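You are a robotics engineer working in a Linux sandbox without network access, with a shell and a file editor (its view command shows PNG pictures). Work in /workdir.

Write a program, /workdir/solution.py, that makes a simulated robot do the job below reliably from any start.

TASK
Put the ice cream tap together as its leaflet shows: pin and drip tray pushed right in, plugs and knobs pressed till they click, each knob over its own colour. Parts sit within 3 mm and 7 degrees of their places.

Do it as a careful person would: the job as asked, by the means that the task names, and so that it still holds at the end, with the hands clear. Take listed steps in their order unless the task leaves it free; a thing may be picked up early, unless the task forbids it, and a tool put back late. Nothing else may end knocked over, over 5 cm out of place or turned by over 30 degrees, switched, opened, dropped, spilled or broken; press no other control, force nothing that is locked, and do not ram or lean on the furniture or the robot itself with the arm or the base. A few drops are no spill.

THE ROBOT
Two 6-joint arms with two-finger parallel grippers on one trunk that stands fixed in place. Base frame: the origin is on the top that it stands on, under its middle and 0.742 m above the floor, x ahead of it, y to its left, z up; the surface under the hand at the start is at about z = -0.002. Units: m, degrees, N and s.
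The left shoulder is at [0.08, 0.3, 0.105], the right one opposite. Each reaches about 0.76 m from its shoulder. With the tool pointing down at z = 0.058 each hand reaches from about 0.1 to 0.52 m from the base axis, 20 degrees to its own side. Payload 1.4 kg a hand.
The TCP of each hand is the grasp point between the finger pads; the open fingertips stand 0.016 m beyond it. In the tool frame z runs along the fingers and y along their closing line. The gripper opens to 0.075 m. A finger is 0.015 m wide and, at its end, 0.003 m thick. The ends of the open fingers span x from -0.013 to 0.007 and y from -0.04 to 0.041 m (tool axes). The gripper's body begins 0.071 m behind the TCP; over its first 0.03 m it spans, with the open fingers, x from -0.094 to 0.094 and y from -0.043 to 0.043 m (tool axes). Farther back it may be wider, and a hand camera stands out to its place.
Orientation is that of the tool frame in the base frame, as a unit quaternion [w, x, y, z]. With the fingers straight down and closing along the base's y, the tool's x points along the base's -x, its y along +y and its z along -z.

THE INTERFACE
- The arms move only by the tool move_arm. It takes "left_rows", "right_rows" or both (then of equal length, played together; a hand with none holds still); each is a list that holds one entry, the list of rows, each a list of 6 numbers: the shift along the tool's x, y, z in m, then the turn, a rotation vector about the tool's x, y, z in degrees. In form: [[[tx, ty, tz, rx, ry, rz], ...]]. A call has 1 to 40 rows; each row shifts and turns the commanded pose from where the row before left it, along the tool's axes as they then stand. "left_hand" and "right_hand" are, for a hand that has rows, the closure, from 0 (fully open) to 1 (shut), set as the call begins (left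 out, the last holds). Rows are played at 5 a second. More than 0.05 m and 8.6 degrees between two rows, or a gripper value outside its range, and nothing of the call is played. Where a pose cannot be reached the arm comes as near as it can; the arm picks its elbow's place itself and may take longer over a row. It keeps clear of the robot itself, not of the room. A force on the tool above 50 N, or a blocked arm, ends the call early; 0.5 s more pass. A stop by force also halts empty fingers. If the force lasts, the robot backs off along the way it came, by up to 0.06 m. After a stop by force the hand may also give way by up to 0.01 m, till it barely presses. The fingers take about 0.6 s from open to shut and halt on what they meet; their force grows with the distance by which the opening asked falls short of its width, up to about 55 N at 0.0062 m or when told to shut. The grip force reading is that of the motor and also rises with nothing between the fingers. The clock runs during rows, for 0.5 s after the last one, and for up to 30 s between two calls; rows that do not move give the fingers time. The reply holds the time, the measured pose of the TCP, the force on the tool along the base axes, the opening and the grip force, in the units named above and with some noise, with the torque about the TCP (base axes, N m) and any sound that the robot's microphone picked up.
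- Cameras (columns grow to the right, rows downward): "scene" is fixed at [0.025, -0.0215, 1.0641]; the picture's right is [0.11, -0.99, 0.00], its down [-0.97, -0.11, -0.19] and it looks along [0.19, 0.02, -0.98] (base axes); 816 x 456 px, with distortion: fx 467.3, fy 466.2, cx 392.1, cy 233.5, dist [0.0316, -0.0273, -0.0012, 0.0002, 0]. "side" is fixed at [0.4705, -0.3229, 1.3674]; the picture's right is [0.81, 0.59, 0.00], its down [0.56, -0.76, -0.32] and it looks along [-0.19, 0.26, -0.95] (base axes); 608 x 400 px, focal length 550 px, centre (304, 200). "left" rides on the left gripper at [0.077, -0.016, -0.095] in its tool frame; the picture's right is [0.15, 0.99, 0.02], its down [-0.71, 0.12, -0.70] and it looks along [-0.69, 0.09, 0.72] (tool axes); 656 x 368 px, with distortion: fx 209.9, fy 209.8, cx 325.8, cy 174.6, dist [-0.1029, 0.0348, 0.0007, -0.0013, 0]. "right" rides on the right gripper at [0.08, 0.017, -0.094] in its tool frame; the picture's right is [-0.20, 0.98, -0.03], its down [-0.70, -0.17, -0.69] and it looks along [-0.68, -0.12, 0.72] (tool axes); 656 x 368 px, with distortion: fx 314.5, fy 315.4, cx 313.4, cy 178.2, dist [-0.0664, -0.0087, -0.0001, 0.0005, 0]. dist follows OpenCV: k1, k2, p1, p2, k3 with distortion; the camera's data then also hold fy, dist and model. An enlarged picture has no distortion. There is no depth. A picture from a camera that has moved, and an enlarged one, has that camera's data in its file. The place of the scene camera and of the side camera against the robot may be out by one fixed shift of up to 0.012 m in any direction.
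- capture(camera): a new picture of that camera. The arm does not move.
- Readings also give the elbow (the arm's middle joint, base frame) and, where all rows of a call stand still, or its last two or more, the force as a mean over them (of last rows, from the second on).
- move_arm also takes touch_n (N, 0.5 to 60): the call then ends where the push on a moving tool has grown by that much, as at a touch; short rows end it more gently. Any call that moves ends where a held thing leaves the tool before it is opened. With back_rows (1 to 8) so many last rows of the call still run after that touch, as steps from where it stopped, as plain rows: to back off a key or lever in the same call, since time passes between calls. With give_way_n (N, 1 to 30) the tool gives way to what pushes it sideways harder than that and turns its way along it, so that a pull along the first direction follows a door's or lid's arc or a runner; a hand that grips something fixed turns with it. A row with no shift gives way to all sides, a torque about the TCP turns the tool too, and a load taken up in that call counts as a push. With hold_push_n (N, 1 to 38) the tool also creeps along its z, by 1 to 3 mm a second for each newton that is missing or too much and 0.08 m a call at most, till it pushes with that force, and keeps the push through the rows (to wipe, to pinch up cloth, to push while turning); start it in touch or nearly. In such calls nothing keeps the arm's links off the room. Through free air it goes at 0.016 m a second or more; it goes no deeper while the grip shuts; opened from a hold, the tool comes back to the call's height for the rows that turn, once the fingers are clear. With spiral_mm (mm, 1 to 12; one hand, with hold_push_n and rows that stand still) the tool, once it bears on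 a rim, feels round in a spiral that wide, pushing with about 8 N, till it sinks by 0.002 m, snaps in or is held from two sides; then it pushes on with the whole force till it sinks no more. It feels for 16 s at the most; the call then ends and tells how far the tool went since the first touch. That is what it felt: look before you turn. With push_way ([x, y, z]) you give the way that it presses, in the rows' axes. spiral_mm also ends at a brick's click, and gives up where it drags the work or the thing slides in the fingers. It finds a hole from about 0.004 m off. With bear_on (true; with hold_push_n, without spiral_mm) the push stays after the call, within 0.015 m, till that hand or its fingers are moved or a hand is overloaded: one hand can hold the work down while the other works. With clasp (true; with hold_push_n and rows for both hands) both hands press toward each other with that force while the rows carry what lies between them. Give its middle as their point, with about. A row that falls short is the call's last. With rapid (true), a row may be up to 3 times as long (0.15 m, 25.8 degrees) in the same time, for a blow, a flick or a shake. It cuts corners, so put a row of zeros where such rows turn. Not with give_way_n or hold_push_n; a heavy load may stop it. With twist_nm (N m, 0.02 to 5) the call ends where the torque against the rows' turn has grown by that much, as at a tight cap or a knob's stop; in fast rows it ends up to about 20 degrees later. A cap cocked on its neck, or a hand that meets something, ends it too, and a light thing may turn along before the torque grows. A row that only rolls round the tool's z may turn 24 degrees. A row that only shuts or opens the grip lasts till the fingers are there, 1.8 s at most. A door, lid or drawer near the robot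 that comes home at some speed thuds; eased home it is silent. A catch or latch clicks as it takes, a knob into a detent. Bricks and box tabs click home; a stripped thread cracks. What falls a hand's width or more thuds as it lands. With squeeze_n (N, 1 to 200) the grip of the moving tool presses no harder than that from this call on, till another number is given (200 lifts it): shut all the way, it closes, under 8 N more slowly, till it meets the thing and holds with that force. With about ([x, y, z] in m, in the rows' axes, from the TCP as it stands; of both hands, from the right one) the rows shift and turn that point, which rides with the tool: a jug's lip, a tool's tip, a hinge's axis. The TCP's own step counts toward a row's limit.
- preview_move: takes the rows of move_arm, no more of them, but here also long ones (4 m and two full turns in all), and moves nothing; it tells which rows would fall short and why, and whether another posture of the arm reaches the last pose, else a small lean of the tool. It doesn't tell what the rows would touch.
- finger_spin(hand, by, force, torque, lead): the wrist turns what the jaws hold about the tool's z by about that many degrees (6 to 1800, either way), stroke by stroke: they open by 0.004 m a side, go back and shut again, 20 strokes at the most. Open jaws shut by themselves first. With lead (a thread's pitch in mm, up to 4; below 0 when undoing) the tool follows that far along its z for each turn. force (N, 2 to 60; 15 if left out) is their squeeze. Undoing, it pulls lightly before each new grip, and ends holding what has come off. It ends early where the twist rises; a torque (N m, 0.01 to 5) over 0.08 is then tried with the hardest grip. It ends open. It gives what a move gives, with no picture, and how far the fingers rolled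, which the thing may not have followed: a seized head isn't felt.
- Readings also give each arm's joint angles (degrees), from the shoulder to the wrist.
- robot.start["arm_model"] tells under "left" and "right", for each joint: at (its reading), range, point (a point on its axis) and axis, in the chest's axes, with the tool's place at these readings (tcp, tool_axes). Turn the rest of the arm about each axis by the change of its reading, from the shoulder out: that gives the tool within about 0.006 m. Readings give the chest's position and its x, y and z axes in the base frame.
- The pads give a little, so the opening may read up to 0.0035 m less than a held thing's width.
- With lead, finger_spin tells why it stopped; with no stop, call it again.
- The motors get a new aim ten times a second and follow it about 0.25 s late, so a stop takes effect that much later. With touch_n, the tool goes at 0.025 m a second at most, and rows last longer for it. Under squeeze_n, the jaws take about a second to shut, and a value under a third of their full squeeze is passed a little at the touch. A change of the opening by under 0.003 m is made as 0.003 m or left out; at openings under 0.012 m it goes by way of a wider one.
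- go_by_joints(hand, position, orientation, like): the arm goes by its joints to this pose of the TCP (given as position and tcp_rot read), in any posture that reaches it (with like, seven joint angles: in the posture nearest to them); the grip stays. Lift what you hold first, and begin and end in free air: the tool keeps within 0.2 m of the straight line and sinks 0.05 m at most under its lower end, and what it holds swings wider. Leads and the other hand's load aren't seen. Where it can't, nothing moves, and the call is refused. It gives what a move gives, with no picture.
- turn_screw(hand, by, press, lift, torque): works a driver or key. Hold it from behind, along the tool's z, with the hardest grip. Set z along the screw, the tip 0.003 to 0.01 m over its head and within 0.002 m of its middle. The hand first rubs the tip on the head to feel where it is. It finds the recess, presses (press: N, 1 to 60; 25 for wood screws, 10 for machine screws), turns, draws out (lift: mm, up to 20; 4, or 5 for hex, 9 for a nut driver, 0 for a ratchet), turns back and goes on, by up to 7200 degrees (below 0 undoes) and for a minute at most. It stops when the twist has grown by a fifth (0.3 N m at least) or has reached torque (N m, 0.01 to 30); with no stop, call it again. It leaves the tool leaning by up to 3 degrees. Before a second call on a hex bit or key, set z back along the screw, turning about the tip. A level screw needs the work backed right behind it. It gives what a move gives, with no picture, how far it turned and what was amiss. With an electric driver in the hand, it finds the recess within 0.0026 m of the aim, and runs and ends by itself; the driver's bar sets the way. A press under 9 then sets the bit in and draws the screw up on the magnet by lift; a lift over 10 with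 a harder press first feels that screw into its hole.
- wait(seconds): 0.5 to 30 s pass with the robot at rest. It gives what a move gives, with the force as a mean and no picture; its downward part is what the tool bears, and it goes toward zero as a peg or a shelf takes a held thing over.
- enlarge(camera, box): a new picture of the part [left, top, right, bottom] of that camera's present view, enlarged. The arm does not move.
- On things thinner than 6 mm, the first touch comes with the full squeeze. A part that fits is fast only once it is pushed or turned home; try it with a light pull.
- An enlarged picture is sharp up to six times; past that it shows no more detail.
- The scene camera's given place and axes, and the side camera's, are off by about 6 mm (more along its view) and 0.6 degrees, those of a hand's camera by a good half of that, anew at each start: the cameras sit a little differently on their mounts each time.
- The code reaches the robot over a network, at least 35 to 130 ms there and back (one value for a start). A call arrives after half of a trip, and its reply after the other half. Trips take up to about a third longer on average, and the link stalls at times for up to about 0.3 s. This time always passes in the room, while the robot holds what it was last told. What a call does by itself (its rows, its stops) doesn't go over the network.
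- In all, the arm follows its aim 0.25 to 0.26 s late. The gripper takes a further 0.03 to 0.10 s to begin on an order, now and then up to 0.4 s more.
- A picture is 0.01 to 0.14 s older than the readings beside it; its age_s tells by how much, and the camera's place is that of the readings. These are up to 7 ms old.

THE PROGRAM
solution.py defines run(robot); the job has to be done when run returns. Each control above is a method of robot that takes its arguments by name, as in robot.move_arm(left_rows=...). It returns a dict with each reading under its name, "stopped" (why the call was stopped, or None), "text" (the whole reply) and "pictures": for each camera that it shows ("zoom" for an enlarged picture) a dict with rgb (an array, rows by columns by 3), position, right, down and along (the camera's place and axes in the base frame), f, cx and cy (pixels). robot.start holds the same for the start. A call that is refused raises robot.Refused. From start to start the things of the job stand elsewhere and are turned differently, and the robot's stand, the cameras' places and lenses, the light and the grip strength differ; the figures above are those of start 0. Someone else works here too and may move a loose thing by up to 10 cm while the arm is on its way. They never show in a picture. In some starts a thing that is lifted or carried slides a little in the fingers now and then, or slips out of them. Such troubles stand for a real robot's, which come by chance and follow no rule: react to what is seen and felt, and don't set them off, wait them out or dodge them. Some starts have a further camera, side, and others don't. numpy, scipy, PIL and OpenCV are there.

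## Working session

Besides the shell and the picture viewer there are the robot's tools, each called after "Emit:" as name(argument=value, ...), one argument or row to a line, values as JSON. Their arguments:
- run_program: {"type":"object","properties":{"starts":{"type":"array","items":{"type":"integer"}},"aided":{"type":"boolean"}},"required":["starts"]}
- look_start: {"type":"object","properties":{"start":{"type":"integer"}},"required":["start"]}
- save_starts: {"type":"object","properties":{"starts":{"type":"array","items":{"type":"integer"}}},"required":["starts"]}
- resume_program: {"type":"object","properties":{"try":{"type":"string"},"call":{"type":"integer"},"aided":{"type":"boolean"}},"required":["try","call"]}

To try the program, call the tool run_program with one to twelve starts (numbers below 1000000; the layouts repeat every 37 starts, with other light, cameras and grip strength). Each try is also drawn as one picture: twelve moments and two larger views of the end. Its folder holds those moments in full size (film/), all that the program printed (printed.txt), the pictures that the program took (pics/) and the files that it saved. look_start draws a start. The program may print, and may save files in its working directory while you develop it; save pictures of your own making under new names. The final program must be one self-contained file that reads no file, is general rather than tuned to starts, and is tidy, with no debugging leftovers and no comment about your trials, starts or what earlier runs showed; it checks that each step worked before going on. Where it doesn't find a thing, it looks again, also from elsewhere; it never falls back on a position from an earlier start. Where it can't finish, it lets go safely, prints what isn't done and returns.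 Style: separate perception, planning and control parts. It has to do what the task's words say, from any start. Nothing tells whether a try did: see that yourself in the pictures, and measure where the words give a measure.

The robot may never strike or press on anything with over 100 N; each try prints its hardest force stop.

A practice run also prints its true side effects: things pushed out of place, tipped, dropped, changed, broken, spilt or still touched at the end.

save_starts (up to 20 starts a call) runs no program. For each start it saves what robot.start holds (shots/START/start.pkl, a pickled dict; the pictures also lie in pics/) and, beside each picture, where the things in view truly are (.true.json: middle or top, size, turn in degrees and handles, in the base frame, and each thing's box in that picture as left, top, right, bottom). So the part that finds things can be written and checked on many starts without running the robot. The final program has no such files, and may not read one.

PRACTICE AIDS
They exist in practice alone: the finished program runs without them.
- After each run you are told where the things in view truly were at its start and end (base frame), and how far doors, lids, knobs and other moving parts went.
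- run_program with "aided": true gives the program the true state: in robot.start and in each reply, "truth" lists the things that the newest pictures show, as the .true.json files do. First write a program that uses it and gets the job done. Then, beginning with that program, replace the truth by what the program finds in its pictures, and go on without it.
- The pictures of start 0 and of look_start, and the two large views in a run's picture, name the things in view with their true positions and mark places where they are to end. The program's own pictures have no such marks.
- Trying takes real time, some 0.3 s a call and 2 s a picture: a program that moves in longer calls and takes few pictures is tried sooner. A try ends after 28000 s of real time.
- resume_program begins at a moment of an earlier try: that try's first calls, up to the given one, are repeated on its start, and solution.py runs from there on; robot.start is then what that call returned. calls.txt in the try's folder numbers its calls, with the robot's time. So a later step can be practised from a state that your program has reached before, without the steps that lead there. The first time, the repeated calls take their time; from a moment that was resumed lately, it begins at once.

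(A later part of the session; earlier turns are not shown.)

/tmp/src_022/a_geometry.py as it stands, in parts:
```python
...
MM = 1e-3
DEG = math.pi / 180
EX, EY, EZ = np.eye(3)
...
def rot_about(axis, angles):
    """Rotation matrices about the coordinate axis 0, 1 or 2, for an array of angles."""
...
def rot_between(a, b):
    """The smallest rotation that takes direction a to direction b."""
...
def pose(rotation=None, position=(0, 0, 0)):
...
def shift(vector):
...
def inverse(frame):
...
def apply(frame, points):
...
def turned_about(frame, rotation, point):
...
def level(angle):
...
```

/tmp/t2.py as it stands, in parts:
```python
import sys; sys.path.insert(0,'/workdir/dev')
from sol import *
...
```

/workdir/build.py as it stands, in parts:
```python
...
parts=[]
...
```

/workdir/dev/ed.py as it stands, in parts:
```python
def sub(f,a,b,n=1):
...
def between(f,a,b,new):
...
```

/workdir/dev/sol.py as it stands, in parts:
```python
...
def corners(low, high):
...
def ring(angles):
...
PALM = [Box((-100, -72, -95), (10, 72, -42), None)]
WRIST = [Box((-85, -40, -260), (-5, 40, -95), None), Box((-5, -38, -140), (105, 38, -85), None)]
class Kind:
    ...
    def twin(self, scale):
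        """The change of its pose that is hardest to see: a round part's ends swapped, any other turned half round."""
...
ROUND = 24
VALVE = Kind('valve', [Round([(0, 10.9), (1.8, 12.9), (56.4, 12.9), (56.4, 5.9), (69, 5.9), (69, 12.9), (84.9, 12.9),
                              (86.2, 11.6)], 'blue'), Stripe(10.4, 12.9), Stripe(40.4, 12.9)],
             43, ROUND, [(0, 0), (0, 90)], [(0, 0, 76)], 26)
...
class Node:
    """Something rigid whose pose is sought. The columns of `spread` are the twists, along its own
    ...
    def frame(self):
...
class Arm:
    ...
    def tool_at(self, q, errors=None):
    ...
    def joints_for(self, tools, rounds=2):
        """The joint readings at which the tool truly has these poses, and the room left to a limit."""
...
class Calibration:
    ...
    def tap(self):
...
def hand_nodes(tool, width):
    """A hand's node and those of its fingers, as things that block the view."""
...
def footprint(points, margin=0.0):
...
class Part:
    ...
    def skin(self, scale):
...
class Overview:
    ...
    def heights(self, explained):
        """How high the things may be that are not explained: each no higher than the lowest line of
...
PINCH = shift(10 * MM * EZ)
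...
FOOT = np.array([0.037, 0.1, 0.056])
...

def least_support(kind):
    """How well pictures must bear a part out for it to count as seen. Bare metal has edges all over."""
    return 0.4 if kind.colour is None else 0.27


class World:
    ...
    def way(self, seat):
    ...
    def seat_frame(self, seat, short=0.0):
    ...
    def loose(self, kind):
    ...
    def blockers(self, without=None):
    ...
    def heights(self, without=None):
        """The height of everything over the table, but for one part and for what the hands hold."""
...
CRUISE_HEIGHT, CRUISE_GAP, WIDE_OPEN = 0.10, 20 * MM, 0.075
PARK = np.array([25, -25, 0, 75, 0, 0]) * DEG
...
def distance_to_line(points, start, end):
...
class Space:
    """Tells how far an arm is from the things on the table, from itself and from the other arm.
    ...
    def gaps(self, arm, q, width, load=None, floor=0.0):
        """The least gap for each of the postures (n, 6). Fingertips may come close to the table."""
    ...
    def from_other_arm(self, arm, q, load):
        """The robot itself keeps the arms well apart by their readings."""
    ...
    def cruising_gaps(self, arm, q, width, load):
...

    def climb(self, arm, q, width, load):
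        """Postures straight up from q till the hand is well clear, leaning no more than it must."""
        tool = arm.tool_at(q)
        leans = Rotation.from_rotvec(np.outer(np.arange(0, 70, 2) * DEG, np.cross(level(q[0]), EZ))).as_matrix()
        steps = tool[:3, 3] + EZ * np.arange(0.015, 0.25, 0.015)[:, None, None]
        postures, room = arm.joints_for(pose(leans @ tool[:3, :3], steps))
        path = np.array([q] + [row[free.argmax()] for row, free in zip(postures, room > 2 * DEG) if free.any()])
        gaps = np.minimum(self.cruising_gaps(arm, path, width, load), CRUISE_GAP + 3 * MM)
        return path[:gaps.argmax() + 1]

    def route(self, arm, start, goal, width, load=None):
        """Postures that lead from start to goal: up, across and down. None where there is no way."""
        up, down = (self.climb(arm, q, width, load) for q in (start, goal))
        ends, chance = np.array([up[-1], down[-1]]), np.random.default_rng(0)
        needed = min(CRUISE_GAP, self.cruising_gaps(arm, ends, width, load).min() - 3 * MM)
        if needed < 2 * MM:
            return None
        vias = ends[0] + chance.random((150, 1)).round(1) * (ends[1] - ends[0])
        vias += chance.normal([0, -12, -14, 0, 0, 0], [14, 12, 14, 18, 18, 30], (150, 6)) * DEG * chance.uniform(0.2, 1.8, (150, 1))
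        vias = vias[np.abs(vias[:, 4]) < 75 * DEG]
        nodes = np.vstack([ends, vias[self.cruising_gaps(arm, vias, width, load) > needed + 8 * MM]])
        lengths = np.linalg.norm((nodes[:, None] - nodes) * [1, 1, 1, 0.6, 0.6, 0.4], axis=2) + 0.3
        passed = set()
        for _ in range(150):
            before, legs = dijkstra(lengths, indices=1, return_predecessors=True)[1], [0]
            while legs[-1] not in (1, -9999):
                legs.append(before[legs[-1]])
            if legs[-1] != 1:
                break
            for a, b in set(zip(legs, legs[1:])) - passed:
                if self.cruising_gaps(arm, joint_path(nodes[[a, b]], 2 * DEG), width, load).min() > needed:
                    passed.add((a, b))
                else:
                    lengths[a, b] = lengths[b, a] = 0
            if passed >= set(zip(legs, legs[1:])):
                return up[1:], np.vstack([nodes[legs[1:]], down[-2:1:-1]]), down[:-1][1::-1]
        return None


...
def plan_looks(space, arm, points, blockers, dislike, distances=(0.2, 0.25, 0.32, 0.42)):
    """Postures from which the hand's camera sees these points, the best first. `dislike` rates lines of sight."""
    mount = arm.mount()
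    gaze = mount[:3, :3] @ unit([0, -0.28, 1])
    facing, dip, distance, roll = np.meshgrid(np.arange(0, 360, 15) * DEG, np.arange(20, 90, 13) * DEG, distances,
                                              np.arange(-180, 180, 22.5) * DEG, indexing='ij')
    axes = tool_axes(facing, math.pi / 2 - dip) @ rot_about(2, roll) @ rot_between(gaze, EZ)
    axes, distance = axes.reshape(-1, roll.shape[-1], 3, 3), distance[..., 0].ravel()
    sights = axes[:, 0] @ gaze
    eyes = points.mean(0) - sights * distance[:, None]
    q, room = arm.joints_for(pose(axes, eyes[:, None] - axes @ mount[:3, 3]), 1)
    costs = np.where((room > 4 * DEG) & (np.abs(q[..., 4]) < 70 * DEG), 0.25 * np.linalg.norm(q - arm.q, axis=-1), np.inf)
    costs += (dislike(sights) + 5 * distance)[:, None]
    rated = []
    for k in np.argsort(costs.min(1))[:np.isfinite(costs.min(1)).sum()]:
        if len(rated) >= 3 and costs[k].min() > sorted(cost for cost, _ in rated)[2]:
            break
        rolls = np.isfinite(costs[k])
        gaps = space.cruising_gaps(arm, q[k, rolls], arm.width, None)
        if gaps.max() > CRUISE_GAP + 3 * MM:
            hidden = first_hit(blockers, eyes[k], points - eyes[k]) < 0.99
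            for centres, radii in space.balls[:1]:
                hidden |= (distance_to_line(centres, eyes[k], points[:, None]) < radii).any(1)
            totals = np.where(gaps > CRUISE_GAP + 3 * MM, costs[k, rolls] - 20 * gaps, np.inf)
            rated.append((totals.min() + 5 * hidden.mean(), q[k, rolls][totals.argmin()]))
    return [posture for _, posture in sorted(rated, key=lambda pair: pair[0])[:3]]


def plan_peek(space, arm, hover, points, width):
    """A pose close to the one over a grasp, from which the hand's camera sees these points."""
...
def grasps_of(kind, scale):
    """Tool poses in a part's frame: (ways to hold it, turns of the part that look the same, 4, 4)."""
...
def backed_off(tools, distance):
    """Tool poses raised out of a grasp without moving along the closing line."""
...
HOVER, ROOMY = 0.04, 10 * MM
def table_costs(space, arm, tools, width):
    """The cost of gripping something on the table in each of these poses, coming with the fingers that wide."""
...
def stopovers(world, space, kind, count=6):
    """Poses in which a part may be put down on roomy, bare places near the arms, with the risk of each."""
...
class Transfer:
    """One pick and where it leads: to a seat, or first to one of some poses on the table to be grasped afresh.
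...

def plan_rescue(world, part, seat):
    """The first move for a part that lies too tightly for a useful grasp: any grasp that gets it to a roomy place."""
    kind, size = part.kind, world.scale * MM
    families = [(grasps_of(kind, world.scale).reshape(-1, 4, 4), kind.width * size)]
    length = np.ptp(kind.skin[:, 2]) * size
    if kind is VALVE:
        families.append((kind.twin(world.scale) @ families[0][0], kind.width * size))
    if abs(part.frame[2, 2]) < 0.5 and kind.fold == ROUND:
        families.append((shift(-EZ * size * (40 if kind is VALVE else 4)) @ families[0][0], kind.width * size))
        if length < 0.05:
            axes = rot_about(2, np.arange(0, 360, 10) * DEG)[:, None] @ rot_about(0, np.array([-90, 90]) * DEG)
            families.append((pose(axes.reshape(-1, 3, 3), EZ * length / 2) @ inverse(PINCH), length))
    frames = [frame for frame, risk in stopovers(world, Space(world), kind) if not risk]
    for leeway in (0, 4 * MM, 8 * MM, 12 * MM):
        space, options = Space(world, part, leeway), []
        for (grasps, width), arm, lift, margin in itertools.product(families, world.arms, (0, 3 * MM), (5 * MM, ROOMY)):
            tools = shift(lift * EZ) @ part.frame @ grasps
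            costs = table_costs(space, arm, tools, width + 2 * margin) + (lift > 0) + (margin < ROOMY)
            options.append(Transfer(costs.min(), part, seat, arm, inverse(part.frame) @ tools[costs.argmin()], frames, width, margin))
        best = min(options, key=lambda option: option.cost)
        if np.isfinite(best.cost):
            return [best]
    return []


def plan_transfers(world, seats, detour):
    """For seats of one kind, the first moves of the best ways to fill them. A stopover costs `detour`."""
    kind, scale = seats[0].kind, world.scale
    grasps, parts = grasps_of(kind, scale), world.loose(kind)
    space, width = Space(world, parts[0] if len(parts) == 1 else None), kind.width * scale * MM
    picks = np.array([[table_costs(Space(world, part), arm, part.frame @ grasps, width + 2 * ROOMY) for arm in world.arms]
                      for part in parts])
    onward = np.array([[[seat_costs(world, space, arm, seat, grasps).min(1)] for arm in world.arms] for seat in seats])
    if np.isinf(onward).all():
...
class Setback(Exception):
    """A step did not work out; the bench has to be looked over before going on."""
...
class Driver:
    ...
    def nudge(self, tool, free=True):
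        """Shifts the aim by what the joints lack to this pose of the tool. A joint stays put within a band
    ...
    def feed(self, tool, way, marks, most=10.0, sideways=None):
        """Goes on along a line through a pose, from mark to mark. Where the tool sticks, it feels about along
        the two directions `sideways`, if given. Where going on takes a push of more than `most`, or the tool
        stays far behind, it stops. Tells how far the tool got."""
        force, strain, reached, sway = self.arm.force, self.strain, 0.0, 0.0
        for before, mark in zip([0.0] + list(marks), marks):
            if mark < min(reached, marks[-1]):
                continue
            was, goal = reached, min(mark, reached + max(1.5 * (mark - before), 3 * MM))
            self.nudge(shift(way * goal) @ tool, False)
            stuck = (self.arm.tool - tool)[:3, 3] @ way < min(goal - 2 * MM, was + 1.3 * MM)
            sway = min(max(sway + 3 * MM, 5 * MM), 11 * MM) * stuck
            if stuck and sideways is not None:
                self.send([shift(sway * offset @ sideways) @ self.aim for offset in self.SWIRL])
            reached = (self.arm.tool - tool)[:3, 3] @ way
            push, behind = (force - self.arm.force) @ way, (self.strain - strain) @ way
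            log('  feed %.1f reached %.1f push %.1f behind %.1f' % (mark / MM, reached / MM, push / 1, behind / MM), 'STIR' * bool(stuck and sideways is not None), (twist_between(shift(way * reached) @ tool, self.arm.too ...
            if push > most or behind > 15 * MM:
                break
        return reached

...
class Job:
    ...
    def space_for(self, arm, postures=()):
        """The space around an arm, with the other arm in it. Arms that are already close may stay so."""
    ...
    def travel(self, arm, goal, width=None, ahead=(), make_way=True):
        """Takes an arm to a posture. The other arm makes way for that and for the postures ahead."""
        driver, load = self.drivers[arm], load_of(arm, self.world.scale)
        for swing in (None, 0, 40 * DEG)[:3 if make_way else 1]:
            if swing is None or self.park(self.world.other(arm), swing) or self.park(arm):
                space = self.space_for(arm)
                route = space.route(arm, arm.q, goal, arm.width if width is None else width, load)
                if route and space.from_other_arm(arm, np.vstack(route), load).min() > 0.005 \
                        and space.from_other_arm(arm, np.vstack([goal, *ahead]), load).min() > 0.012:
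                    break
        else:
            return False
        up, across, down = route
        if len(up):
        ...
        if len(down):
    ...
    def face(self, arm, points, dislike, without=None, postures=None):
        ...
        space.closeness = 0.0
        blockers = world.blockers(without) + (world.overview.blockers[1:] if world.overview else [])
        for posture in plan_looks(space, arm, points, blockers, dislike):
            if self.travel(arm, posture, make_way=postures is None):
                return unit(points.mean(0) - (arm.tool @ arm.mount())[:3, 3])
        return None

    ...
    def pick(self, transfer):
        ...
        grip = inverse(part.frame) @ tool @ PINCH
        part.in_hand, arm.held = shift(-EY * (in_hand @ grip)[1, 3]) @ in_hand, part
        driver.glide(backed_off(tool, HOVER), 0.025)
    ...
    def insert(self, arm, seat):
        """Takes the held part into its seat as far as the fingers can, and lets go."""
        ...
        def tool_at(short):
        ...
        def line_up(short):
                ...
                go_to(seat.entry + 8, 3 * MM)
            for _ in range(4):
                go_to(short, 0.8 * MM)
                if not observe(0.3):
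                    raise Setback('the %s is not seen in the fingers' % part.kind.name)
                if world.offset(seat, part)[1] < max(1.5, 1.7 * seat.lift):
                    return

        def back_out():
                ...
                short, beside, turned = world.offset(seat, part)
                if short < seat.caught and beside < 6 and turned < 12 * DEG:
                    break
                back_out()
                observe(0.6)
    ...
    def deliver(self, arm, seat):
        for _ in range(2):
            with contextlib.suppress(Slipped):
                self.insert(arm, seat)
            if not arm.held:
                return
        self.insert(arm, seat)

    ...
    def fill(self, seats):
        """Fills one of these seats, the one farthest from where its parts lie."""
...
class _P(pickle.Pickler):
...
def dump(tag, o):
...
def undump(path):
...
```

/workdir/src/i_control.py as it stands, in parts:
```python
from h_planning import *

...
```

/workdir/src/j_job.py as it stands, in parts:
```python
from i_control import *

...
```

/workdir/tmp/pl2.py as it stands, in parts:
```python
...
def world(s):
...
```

```bash
cd /workdir && cat > /tmp/e3.py <<'E'
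import sys; sys.path.insert(0,'/workdir/dev')
from ed import *
# feed: second nudge before the first stir
sub('i_control', '''            self.nudge(shift(way * goal) @ tool, False)
            stuck = (self.arm.tool - tool)[:3, 3] @ way < min(goal - 2 * MM, was + 1.3 * MM)
''', '''            for _ in range(2):
                self.nudge(shift(way * goal) @ tool, False)
                stuck = (self.arm.tool - tool)[:3, 3] @ way < min(goal - 2 * MM, was + 1.3 * MM)
                if not stuck or (self.strain - strain) @ way > 2.5 * MM:
                    break
''')
# witness
sub('h_planning', '''                hidden |= (distance_to_line(centres, eyes[k], points[:, None]) < radii).any(1)''',
 '''                hidden |= (distance_to_line(centres, eyes[k], points[:, None]) < radii * (radii > 0.03)).any(1)''')
sub('j_job', '''        blockers = world.blockers(without) + (world.overview.blockers[1:] if world.overview else [])
''', '''        blockers = world.blockers(without) + (world.overview.blockers[1:] if world.overview else [])
        if postures is not None:
            other = world.other(arm)
            blockers += hand_nodes(Node(other.tool_at([other.q, *postures][-1]), shapes=PALM + WRIST), other.width)
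''')
# climb
between('h_planning', '    def climb(self', '    def route(self', '''    def climb(self, arm, q, width, load):
        """Postures up from q till the hand is well clear, leaning no more than it must. The way is straight up
        unless a slant passes things by more."""
        tool, rises = arm.tool_at(q), np.arange(0.015, 0.25, 0.015)[:, None, None]
        leans = Rotation.from_rotvec(np.outer(np.arange(0, 70, 2) * DEG, np.cross(level(q[0]), EZ))).as_matrix()
        enough, best = min(self.gaps(arm, q[None], width, load)[0] - 2 * MM, 8 * MM), (-np.inf, None)
        for slant in [0 * EZ, *(0.5 * ring(q[0] + np.arange(3, 9) * math.pi / 3))]:
            postures, room = arm.joints_for(pose(leans @ tool[:3, :3], tool[:3, 3] + EZ * rises + slant * (rises - 0.015)))
            path = np.array([q] + [row[free.argmax()] for row, free in zip(postures, room > 2 * DEG) if free.any()])
            lacks = np.minimum(self.cruising_gaps(arm, path, width, load) - CRUISE_GAP - 3 * MM, 0)
            path = path[:lacks.argmax() + 1]
            merit = lacks.max() + 3 * min(self.gaps(arm, path, width, load).min() - enough, 0)
            if merit > best[0] + 2 * MM:
                best = merit, path
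            if merit > -3 * MM:
                break
        return best[1]

''')
sub('j_job', "np.vstack(route), load).min() > 0.005", "np.vstack(route), load).min() > 0.002")
# rescue
between('h_planning', 'def plan_rescue', 'def plan_transfers', '''def plan_rescue(world, part, seat):
    """The first move for a part that lies too tightly for a useful grasp: any grasp that gets it to a roomy place.
    If need be, the fingers close askew and turn the part as they meet it."""
    kind, size = part.kind, world.scale * MM
    families = [(grasps_of(kind, world.scale).reshape(-1, 4, 4), kind.width * size)]
    length, flat, middle = np.ptp(kind.skin[:, 2]) * size, part.frame, part.middle(world.scale)
    if kind is VALVE:
        families.append((kind.twin(world.scale) @ families[0][0], kind.width * size))
    if abs(part.frame[2, 2]) < 0.5 and kind.fold == ROUND:
        flat = turned_about(flat, rot_between(flat[:3, 2], flat[:3, 2] * [1, 1, 0]), middle)
        families.append((shift(-EZ * size * (40 if kind is VALVE else 4)) @ families[0][0], kind.width * size))
        if length < 0.05:
            axes = rot_about(2, np.arange(0, 360, 5) * DEG)[:, None] @ rot_about(0, np.array([-90, 90]) * DEG)
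            families.append((pose(axes.reshape(-1, 3, 3), EZ * length / 2) @ inverse(PINCH), length))
    frames = [frame for frame, risk in stopovers(world, Space(world), kind) if not risk]
    for leeway, askew in ((0, 0), (4, 0), (4, 12), (8, 0), (8, 12), (8, 24), (12, 0), (12, 12), (12, 24), (18, 24)):
        space, options = Space(world, part, leeway * MM), []
        for (grasps, width), arm, turn, lift, margin in itertools.product(families, world.arms, {askew, -askew},
                                                                          (0, 4 * MM), (5 * MM, ROOMY)):
            tools = shift(lift * EZ) @ turned_about(flat, rot_about(2, turn * DEG), middle) @ grasps
            spare = margin + 0.011 * askew * DEG
            costs = table_costs(space, arm, tools, width + 2 * spare) + (lift > 0) + (margin < ROOMY)
            options.append(Transfer(costs.min(), part, seat, arm, inverse(part.frame) @ tools[costs.argmin()], frames, width, spare))
        best = min(options, key=lambda option: option.cost)
        if np.isfinite(best.cost):
            return [best]
    return []


''')
sub('g_world', '''def least_support(kind):''', '''def squared(in_hand):
    """A part's pose in the hand once the pads have turned its axis across their closing line, or along it."""
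    axis = in_hand[:3, 2]
    return turned_about(in_hand, rot_between(axis, axis * (EY if abs(axis[1]) > 0.7 else 1 - EY)), PINCH[:3, 3])


def least_support(kind):''')
sub('j_job', '''part.in_hand, arm.held = shift(-EY * (in_hand @ grip)[1, 3]) @ in_hand, part''', '''part.in_hand, arm.held = squared(shift(-EY * (in_hand @ grip)[1, 3]) @ in_hand), part''')
# insert: bias and acceptance
sub('j_job', '''        try:
            for _ in range(4):
                line_up(start)
                driver.clicks = 0
                driver.feed(tool_at(start), world.way(seat), np.array(marks) * size,
                            sideways=seat.sideways @ world.calibration.tap[:3, :3].T)
''', '''        sideways, bias = seat.sideways @ world.calibration.tap[:3, :3].T, np.zeros(2)
        try:
            for _ in range(5):
                line_up(start)
                driver.clicks = 0
                driver.feed(shift(bias @ sideways) @ tool_at(start), world.way(seat), np.array(marks) * size, sideways=sideways)
''')
sub('j_job', '''                if short < seat.caught and beside < 6 and turned < 12 * DEG:
                    break
''', '''                if short < seat.caught and beside < 4.5 + seat.lift and turned < 12 * DEG:
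                    break
                miss = apply(part.frame, seat.lead * size) - apply(world.seat_frame(seat), seat.lead * size)
                bias = bias / 2 - np.clip(sideways @ miss / 2, -MM, MM)
''')
E
python3 /tmp/e3.py && python3 build.py lib && sed -n 25,28p src/a_geometry.py && time python3 dev/t_way.py runs/022_start3/dbg/0434_ck.pkl runs/022_start15/dbg/0514_ck.pkl 2>&1 | cut -c1-200; python3 /tmp/t2.py | grep -A1 close
```

```text
2975 lines
def unit(v):
    v = np.asarray(v, float)
    return v / (np.linalg.norm(v, axis=-1, keepdims=True) + 1e-12)

transfer plug [ 40.  -55.   92.3] left 5.6 lean 50 (66, array([0.07 , 0.096, 0.001]), np.float64(0.03865099457779664), 0.01)
runs/022_start3/dbg/0434_ck.pkl left [ 24. -25.  -0.  74.   1.  -1.] [[-14.  34.  -1.   8.  -1.   5.]
 [-14.  38.  -8.  11.  -1.   5.]
 [-14.  43.  -7.   5.  -1.   5.]] [26.703 23.13  23.799] [[0.604 0.164 0.053]
 [0.623 0.158 0.053]
 [0.63  0.156 0.014]]
climb 1 [ 24. -25.  -0.  74.   1.  -1.] [35.] [35.]
climb 6 [-14.  30. -13.  23.  -1.   5.] [-39. -24.  -9.   6.  21.  35.] [21. 25. 28. 32. 35. 35.]
[0, 4, 2] [inf inf inf]
transfer lever [-33.    0.  114.6] left 2.1 lean 45 None
runs/022_start15/dbg/0514_ck.pkl left [-45.  26. -31.  80.  -4.  15.] [[-83.   8.  24.  12. -11.  10.]
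 [-84.  12.  20.  13. -11.   9.]
 [-84.  16.  23.   5. -11.   9.]] [39.583 37.207 39.041] [[ 0.094 -0.134  0.08 ]
 [ 0.091 -0.153  0.08 ]
 [ 0.09  -0.16   0.041]]
climb 4 [-44.  24. -38.  83.  -4.  15.] [ 4.  6. 19. 33.] [ 4.  6. 19. 33.]
climb 3 [-83.   6.  19.  19. -11.  10.] [-6.  9. 24.] [18. 26. 30.]
[3, 1, 2] [0.032 0.013 0.012]
close 0.0
6 [-42. -27. -12.   3.  18.  33.] [10. 10. 15. 20. 27. 33.] [10. 10. 15. 20. 27. 33.]
--
close 0.0
6 [-42. -27. -12.   3.  18.  33.] [10. 10. 15. 20. 27. 34.] [10. 10. 15. 20. 27. 34.]
--
close 0.01800162406644805
10 [-42. -27. -12.   3.  11.  13.  17.  18.  20.  24.] [10.  3.  5. 10. 11. 13. 17. 18. 20. 24.] [10.  3.  5. 10. 11. 13. 17. 18. 20. 24.]
real	0m3.676s
user	0m3.421s
sys	0m0.179s
```

```bash
cd /workdir && cat > dev/t_moved.py <<'E'
import sys,glob
sys.path.insert(0,'/workdir/dev')
from sol import *
import sol
cv2.setNumThreads(1)
rng=np.random.default_rng(int(sys.argv[1])); t0=time.time()
paths=sorted(glob.glob('/workdir/runs/02[12]_*/dbg/*_ck.pkl'))
class Stop(Exception): pass
sol.checkpoint=lambda j:None; sol.log=lambda *a:None
_res=sol.plan_rescue
used=[]
def res(*a): used.append(1); return _res(*a)
sol.plan_rescue=res
n=0
while time.time()-t0<float(sys.argv[2]):
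    p=rng.choice(paths); job=undump(p); w=job.world
    step=next((s for s in job.steps if not all(x.done for x in s)),None)
    if step is None or any(x.part and not x.done for x in step): continue
    seats=[x for x in step if not x.part]; parts=w.loose(seats[0].kind)
    if not parts: continue
    part=parts[rng.integers(len(parts))]
    seats=[x for x in seats if x.kind is part.kind]
    if len(parts)>1:
        if rng.random()<.7: continue
        w.parts=[x for x in w.parts if x is part or x not in parts]; seats=seats[:1]
    h=w.heights(part)>0
    for arm in w.arms: h|=footprint(arm.kinematics.base + corners(-FOOT, FOOT))
    m=part.middle(w.scale)
    for _ in range(50):
        f=shift(level(rng.uniform(0,7))*rng.uniform(.04,.1))@turned_about(part.frame,rot_about(2,rng.uniform(-1,1)*(3.14 if part.kind.radius<60 else .6)),m)
        if not (footprint(apply(f,part.kind.skin*w.scale*MM),.008)&h).any() and apply(f,part.kind.skin*w.scale*MM)[:,0].min()>0.03: break
    else: continue
    part.frame=f; used.clear(); info=[]
    def pick(tr):
        info.append(tr)
        arm=tr.arm; planned=tr.part.frame@tr.grasp; width=tr.width+2*tr.margin
        for a in w.arms: a.q=PARK*a.mirror
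        peek=plan_peek(Space(w), arm, backed_off(planned, HOVER), apply(part.frame, part.kind.cover * w.scale * MM), width)
        ps=arm.joints_for(np.array([peek,backed_off(planned,HOVER),planned]))[0]
        for sw in (0,40):
            o=w.other(arm); o.q=(PARK+sw*DEG*np.eye(6)[0])*o.mirror
            sp=job.space_for(arm); r=sp.route(arm,arm.q,ps[0],width)
            if r and sp.from_other_arm(arm,np.vstack(r),None).min()>.002 and sp.from_other_arm(arm,ps,None).min()>.012: raise Stop
        raise Setback('no way %s'%bool(r))
    job.pick=pick; c=time.process_time(); n+=1
    try: job.fill(seats)
    except Stop: out='ok'
    except Setback as e:
        out='FAIL '+str(e)
        job.pick=None
        with open('/workdir/tmp/moved_%s_%d.pkl'%(sys.argv[1],n),'wb') as fh: sol._P(fh).dump(job)
    print(n,p[14:-7],part.kind.name,part.middle(w.scale)[:2].round(3),'rescue'*len(used),info and round(float(info[0].cost),1),out,'%.0fs'%(time.process_time()-c),flush=True)
E
python3 build.py && rm -rf /tmp/src_023 && cp -r src /tmp/src_023 && (OMP_NUM_THREADS=1 nohup nice -n 19 python3 dev/t_moved.py 1 2000 > tmp/moved1.txt 2>&1 &) ; sleep 45; cat tmp/moved1.txt
```

```text
2975 lines
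1 022_start12/dbg/0420 lever [ 0.35  -0.425]  3.8 ok 2s
2 022_start13/dbg/0624 pin [ 0.192 -0.23 ]  2.9 ok 0s
3 021_start10/dbg/0309 plug [0.371 0.265]  4.4 ok 0s
4 022_start12/dbg/0056 valve [ 0.517 -0.051] rescue 6.1 ok 2s
5 022_start11/dbg/0472 lever [ 0.521 -0.109]  5.2 ok 3s
6 022_start4/dbg/0668 pin [ 0.291 -0.257]  14.0 ok 1s
7 021_start0/dbg/0464 lever [ 0.125 -0.088]  1.2 ok 1s
8 022_start5/dbg/0808 vanilla knob [0.333 0.098]  2.9 ok 0s
9 022_start4/dbg/0602 lever [ 0.24 -0.07]  0.8 ok 1s
10 021_start0/dbg/0166 valve [0.492 0.121]  1.3 ok 1s
11 022_start7/dbg/0797 vanilla knob [0.485 0.161]  5.6 ok 2s
12 021_start1/dbg/0669 plug [0.269 0.3  ]  2.7 ok 0s
13 022_start12/dbg/0603 pin [ 0.294 -0.292]  5.9 ok 1s
14 022_start3/dbg/0388 plug [0.576 0.156] rescue 2.1 ok 2s
15 021_start0/dbg/0776 vanilla knob [0.426 0.35 ]  1.4 ok 1s
16 022_start8/dbg/0490 lever [ 0.325 -0.338]  1.0 ok 1s
17 022_start12/dbg/0788 vanilla knob [0.45  0.141]  1.7 ok 1s
18 021_start10/dbg/0724 vanilla knob [0.178 0.071]  1.6 ok 0s
19 022_start7/dbg/0056 valve [ 0.094 -0.082]  0.9 ok 1s
20 022_start8/dbg/0869 drip tray [ 0.148 -0.034]  1.5 ok 1s
21 022_start3/dbg/0165 valve [ 0.23  -0.297]  1.4 ok 1s
22 021_start13/dbg/1229 vanilla knob [0.45  0.031] rescue 3.2 ok 2s
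23 022_start7/dbg/0206 plug [0.214 0.094]  3.1 ok 0s
24 021_start6/dbg/0885 vanilla knob [0.201 0.042]  1.6 ok 0s
25 022_start4/dbg/0060 valve [0.203 0.1  ]  0.8 ok 1s
26 021_start6/dbg/0885 vanilla knob [0.295 0.099]  2.0 ok 0s
27 021_start0/dbg/0284 plug [0.411 0.232]  5.1 ok 1s
28 022_start9/dbg/0168 valve [0.321 0.164]  1.1 ok 1s
29 021_start0/dbg/0284 plug [0.395 0.218]  5.6 ok 1s
30 021_start6/dbg/0255 valve [0.223 0.002]  5.4 ok 1s
31 021_start6/dbg/0539 lever [ 0.521 -0.079]  12.1 ok 3s
32 022_start15/dbg/0060 valve [0.117 0.149]  1.0 ok 1s
33 021_start6/dbg/0885 vanilla knob [0.249 0.152]  1.6 ok 0s
34 022_start7/dbg/0947 vanilla knob [0.52  0.186]  6.8 ok 2s
35 021_start10/dbg/0504 lever [0.406 0.175]  0.7 ok 1s
36 021_start8/dbg/0060 valve [0.223 0.123] rescue 0.1 ok 2s
37 022_start2/dbg/0697 vanilla knob [0.184 0.127]  1.5 ok 0s
38 022_start15/dbg/0060 valve [0.393 0.13 ]  0.9 ok 1s
39 022_start11/dbg/0229 plug [0.145 0.307] rescue 8.1 ok 2s
40 021_start19/dbg/0587 lever [ 0.19  -0.535]  3.8 ok 0s
41 022_start5/dbg/0160 valve [0.338 0.097]  1.5 ok 1s
42 021_start1/dbg/0138 valve [0.154 0.309]  4.1 ok 2s
```

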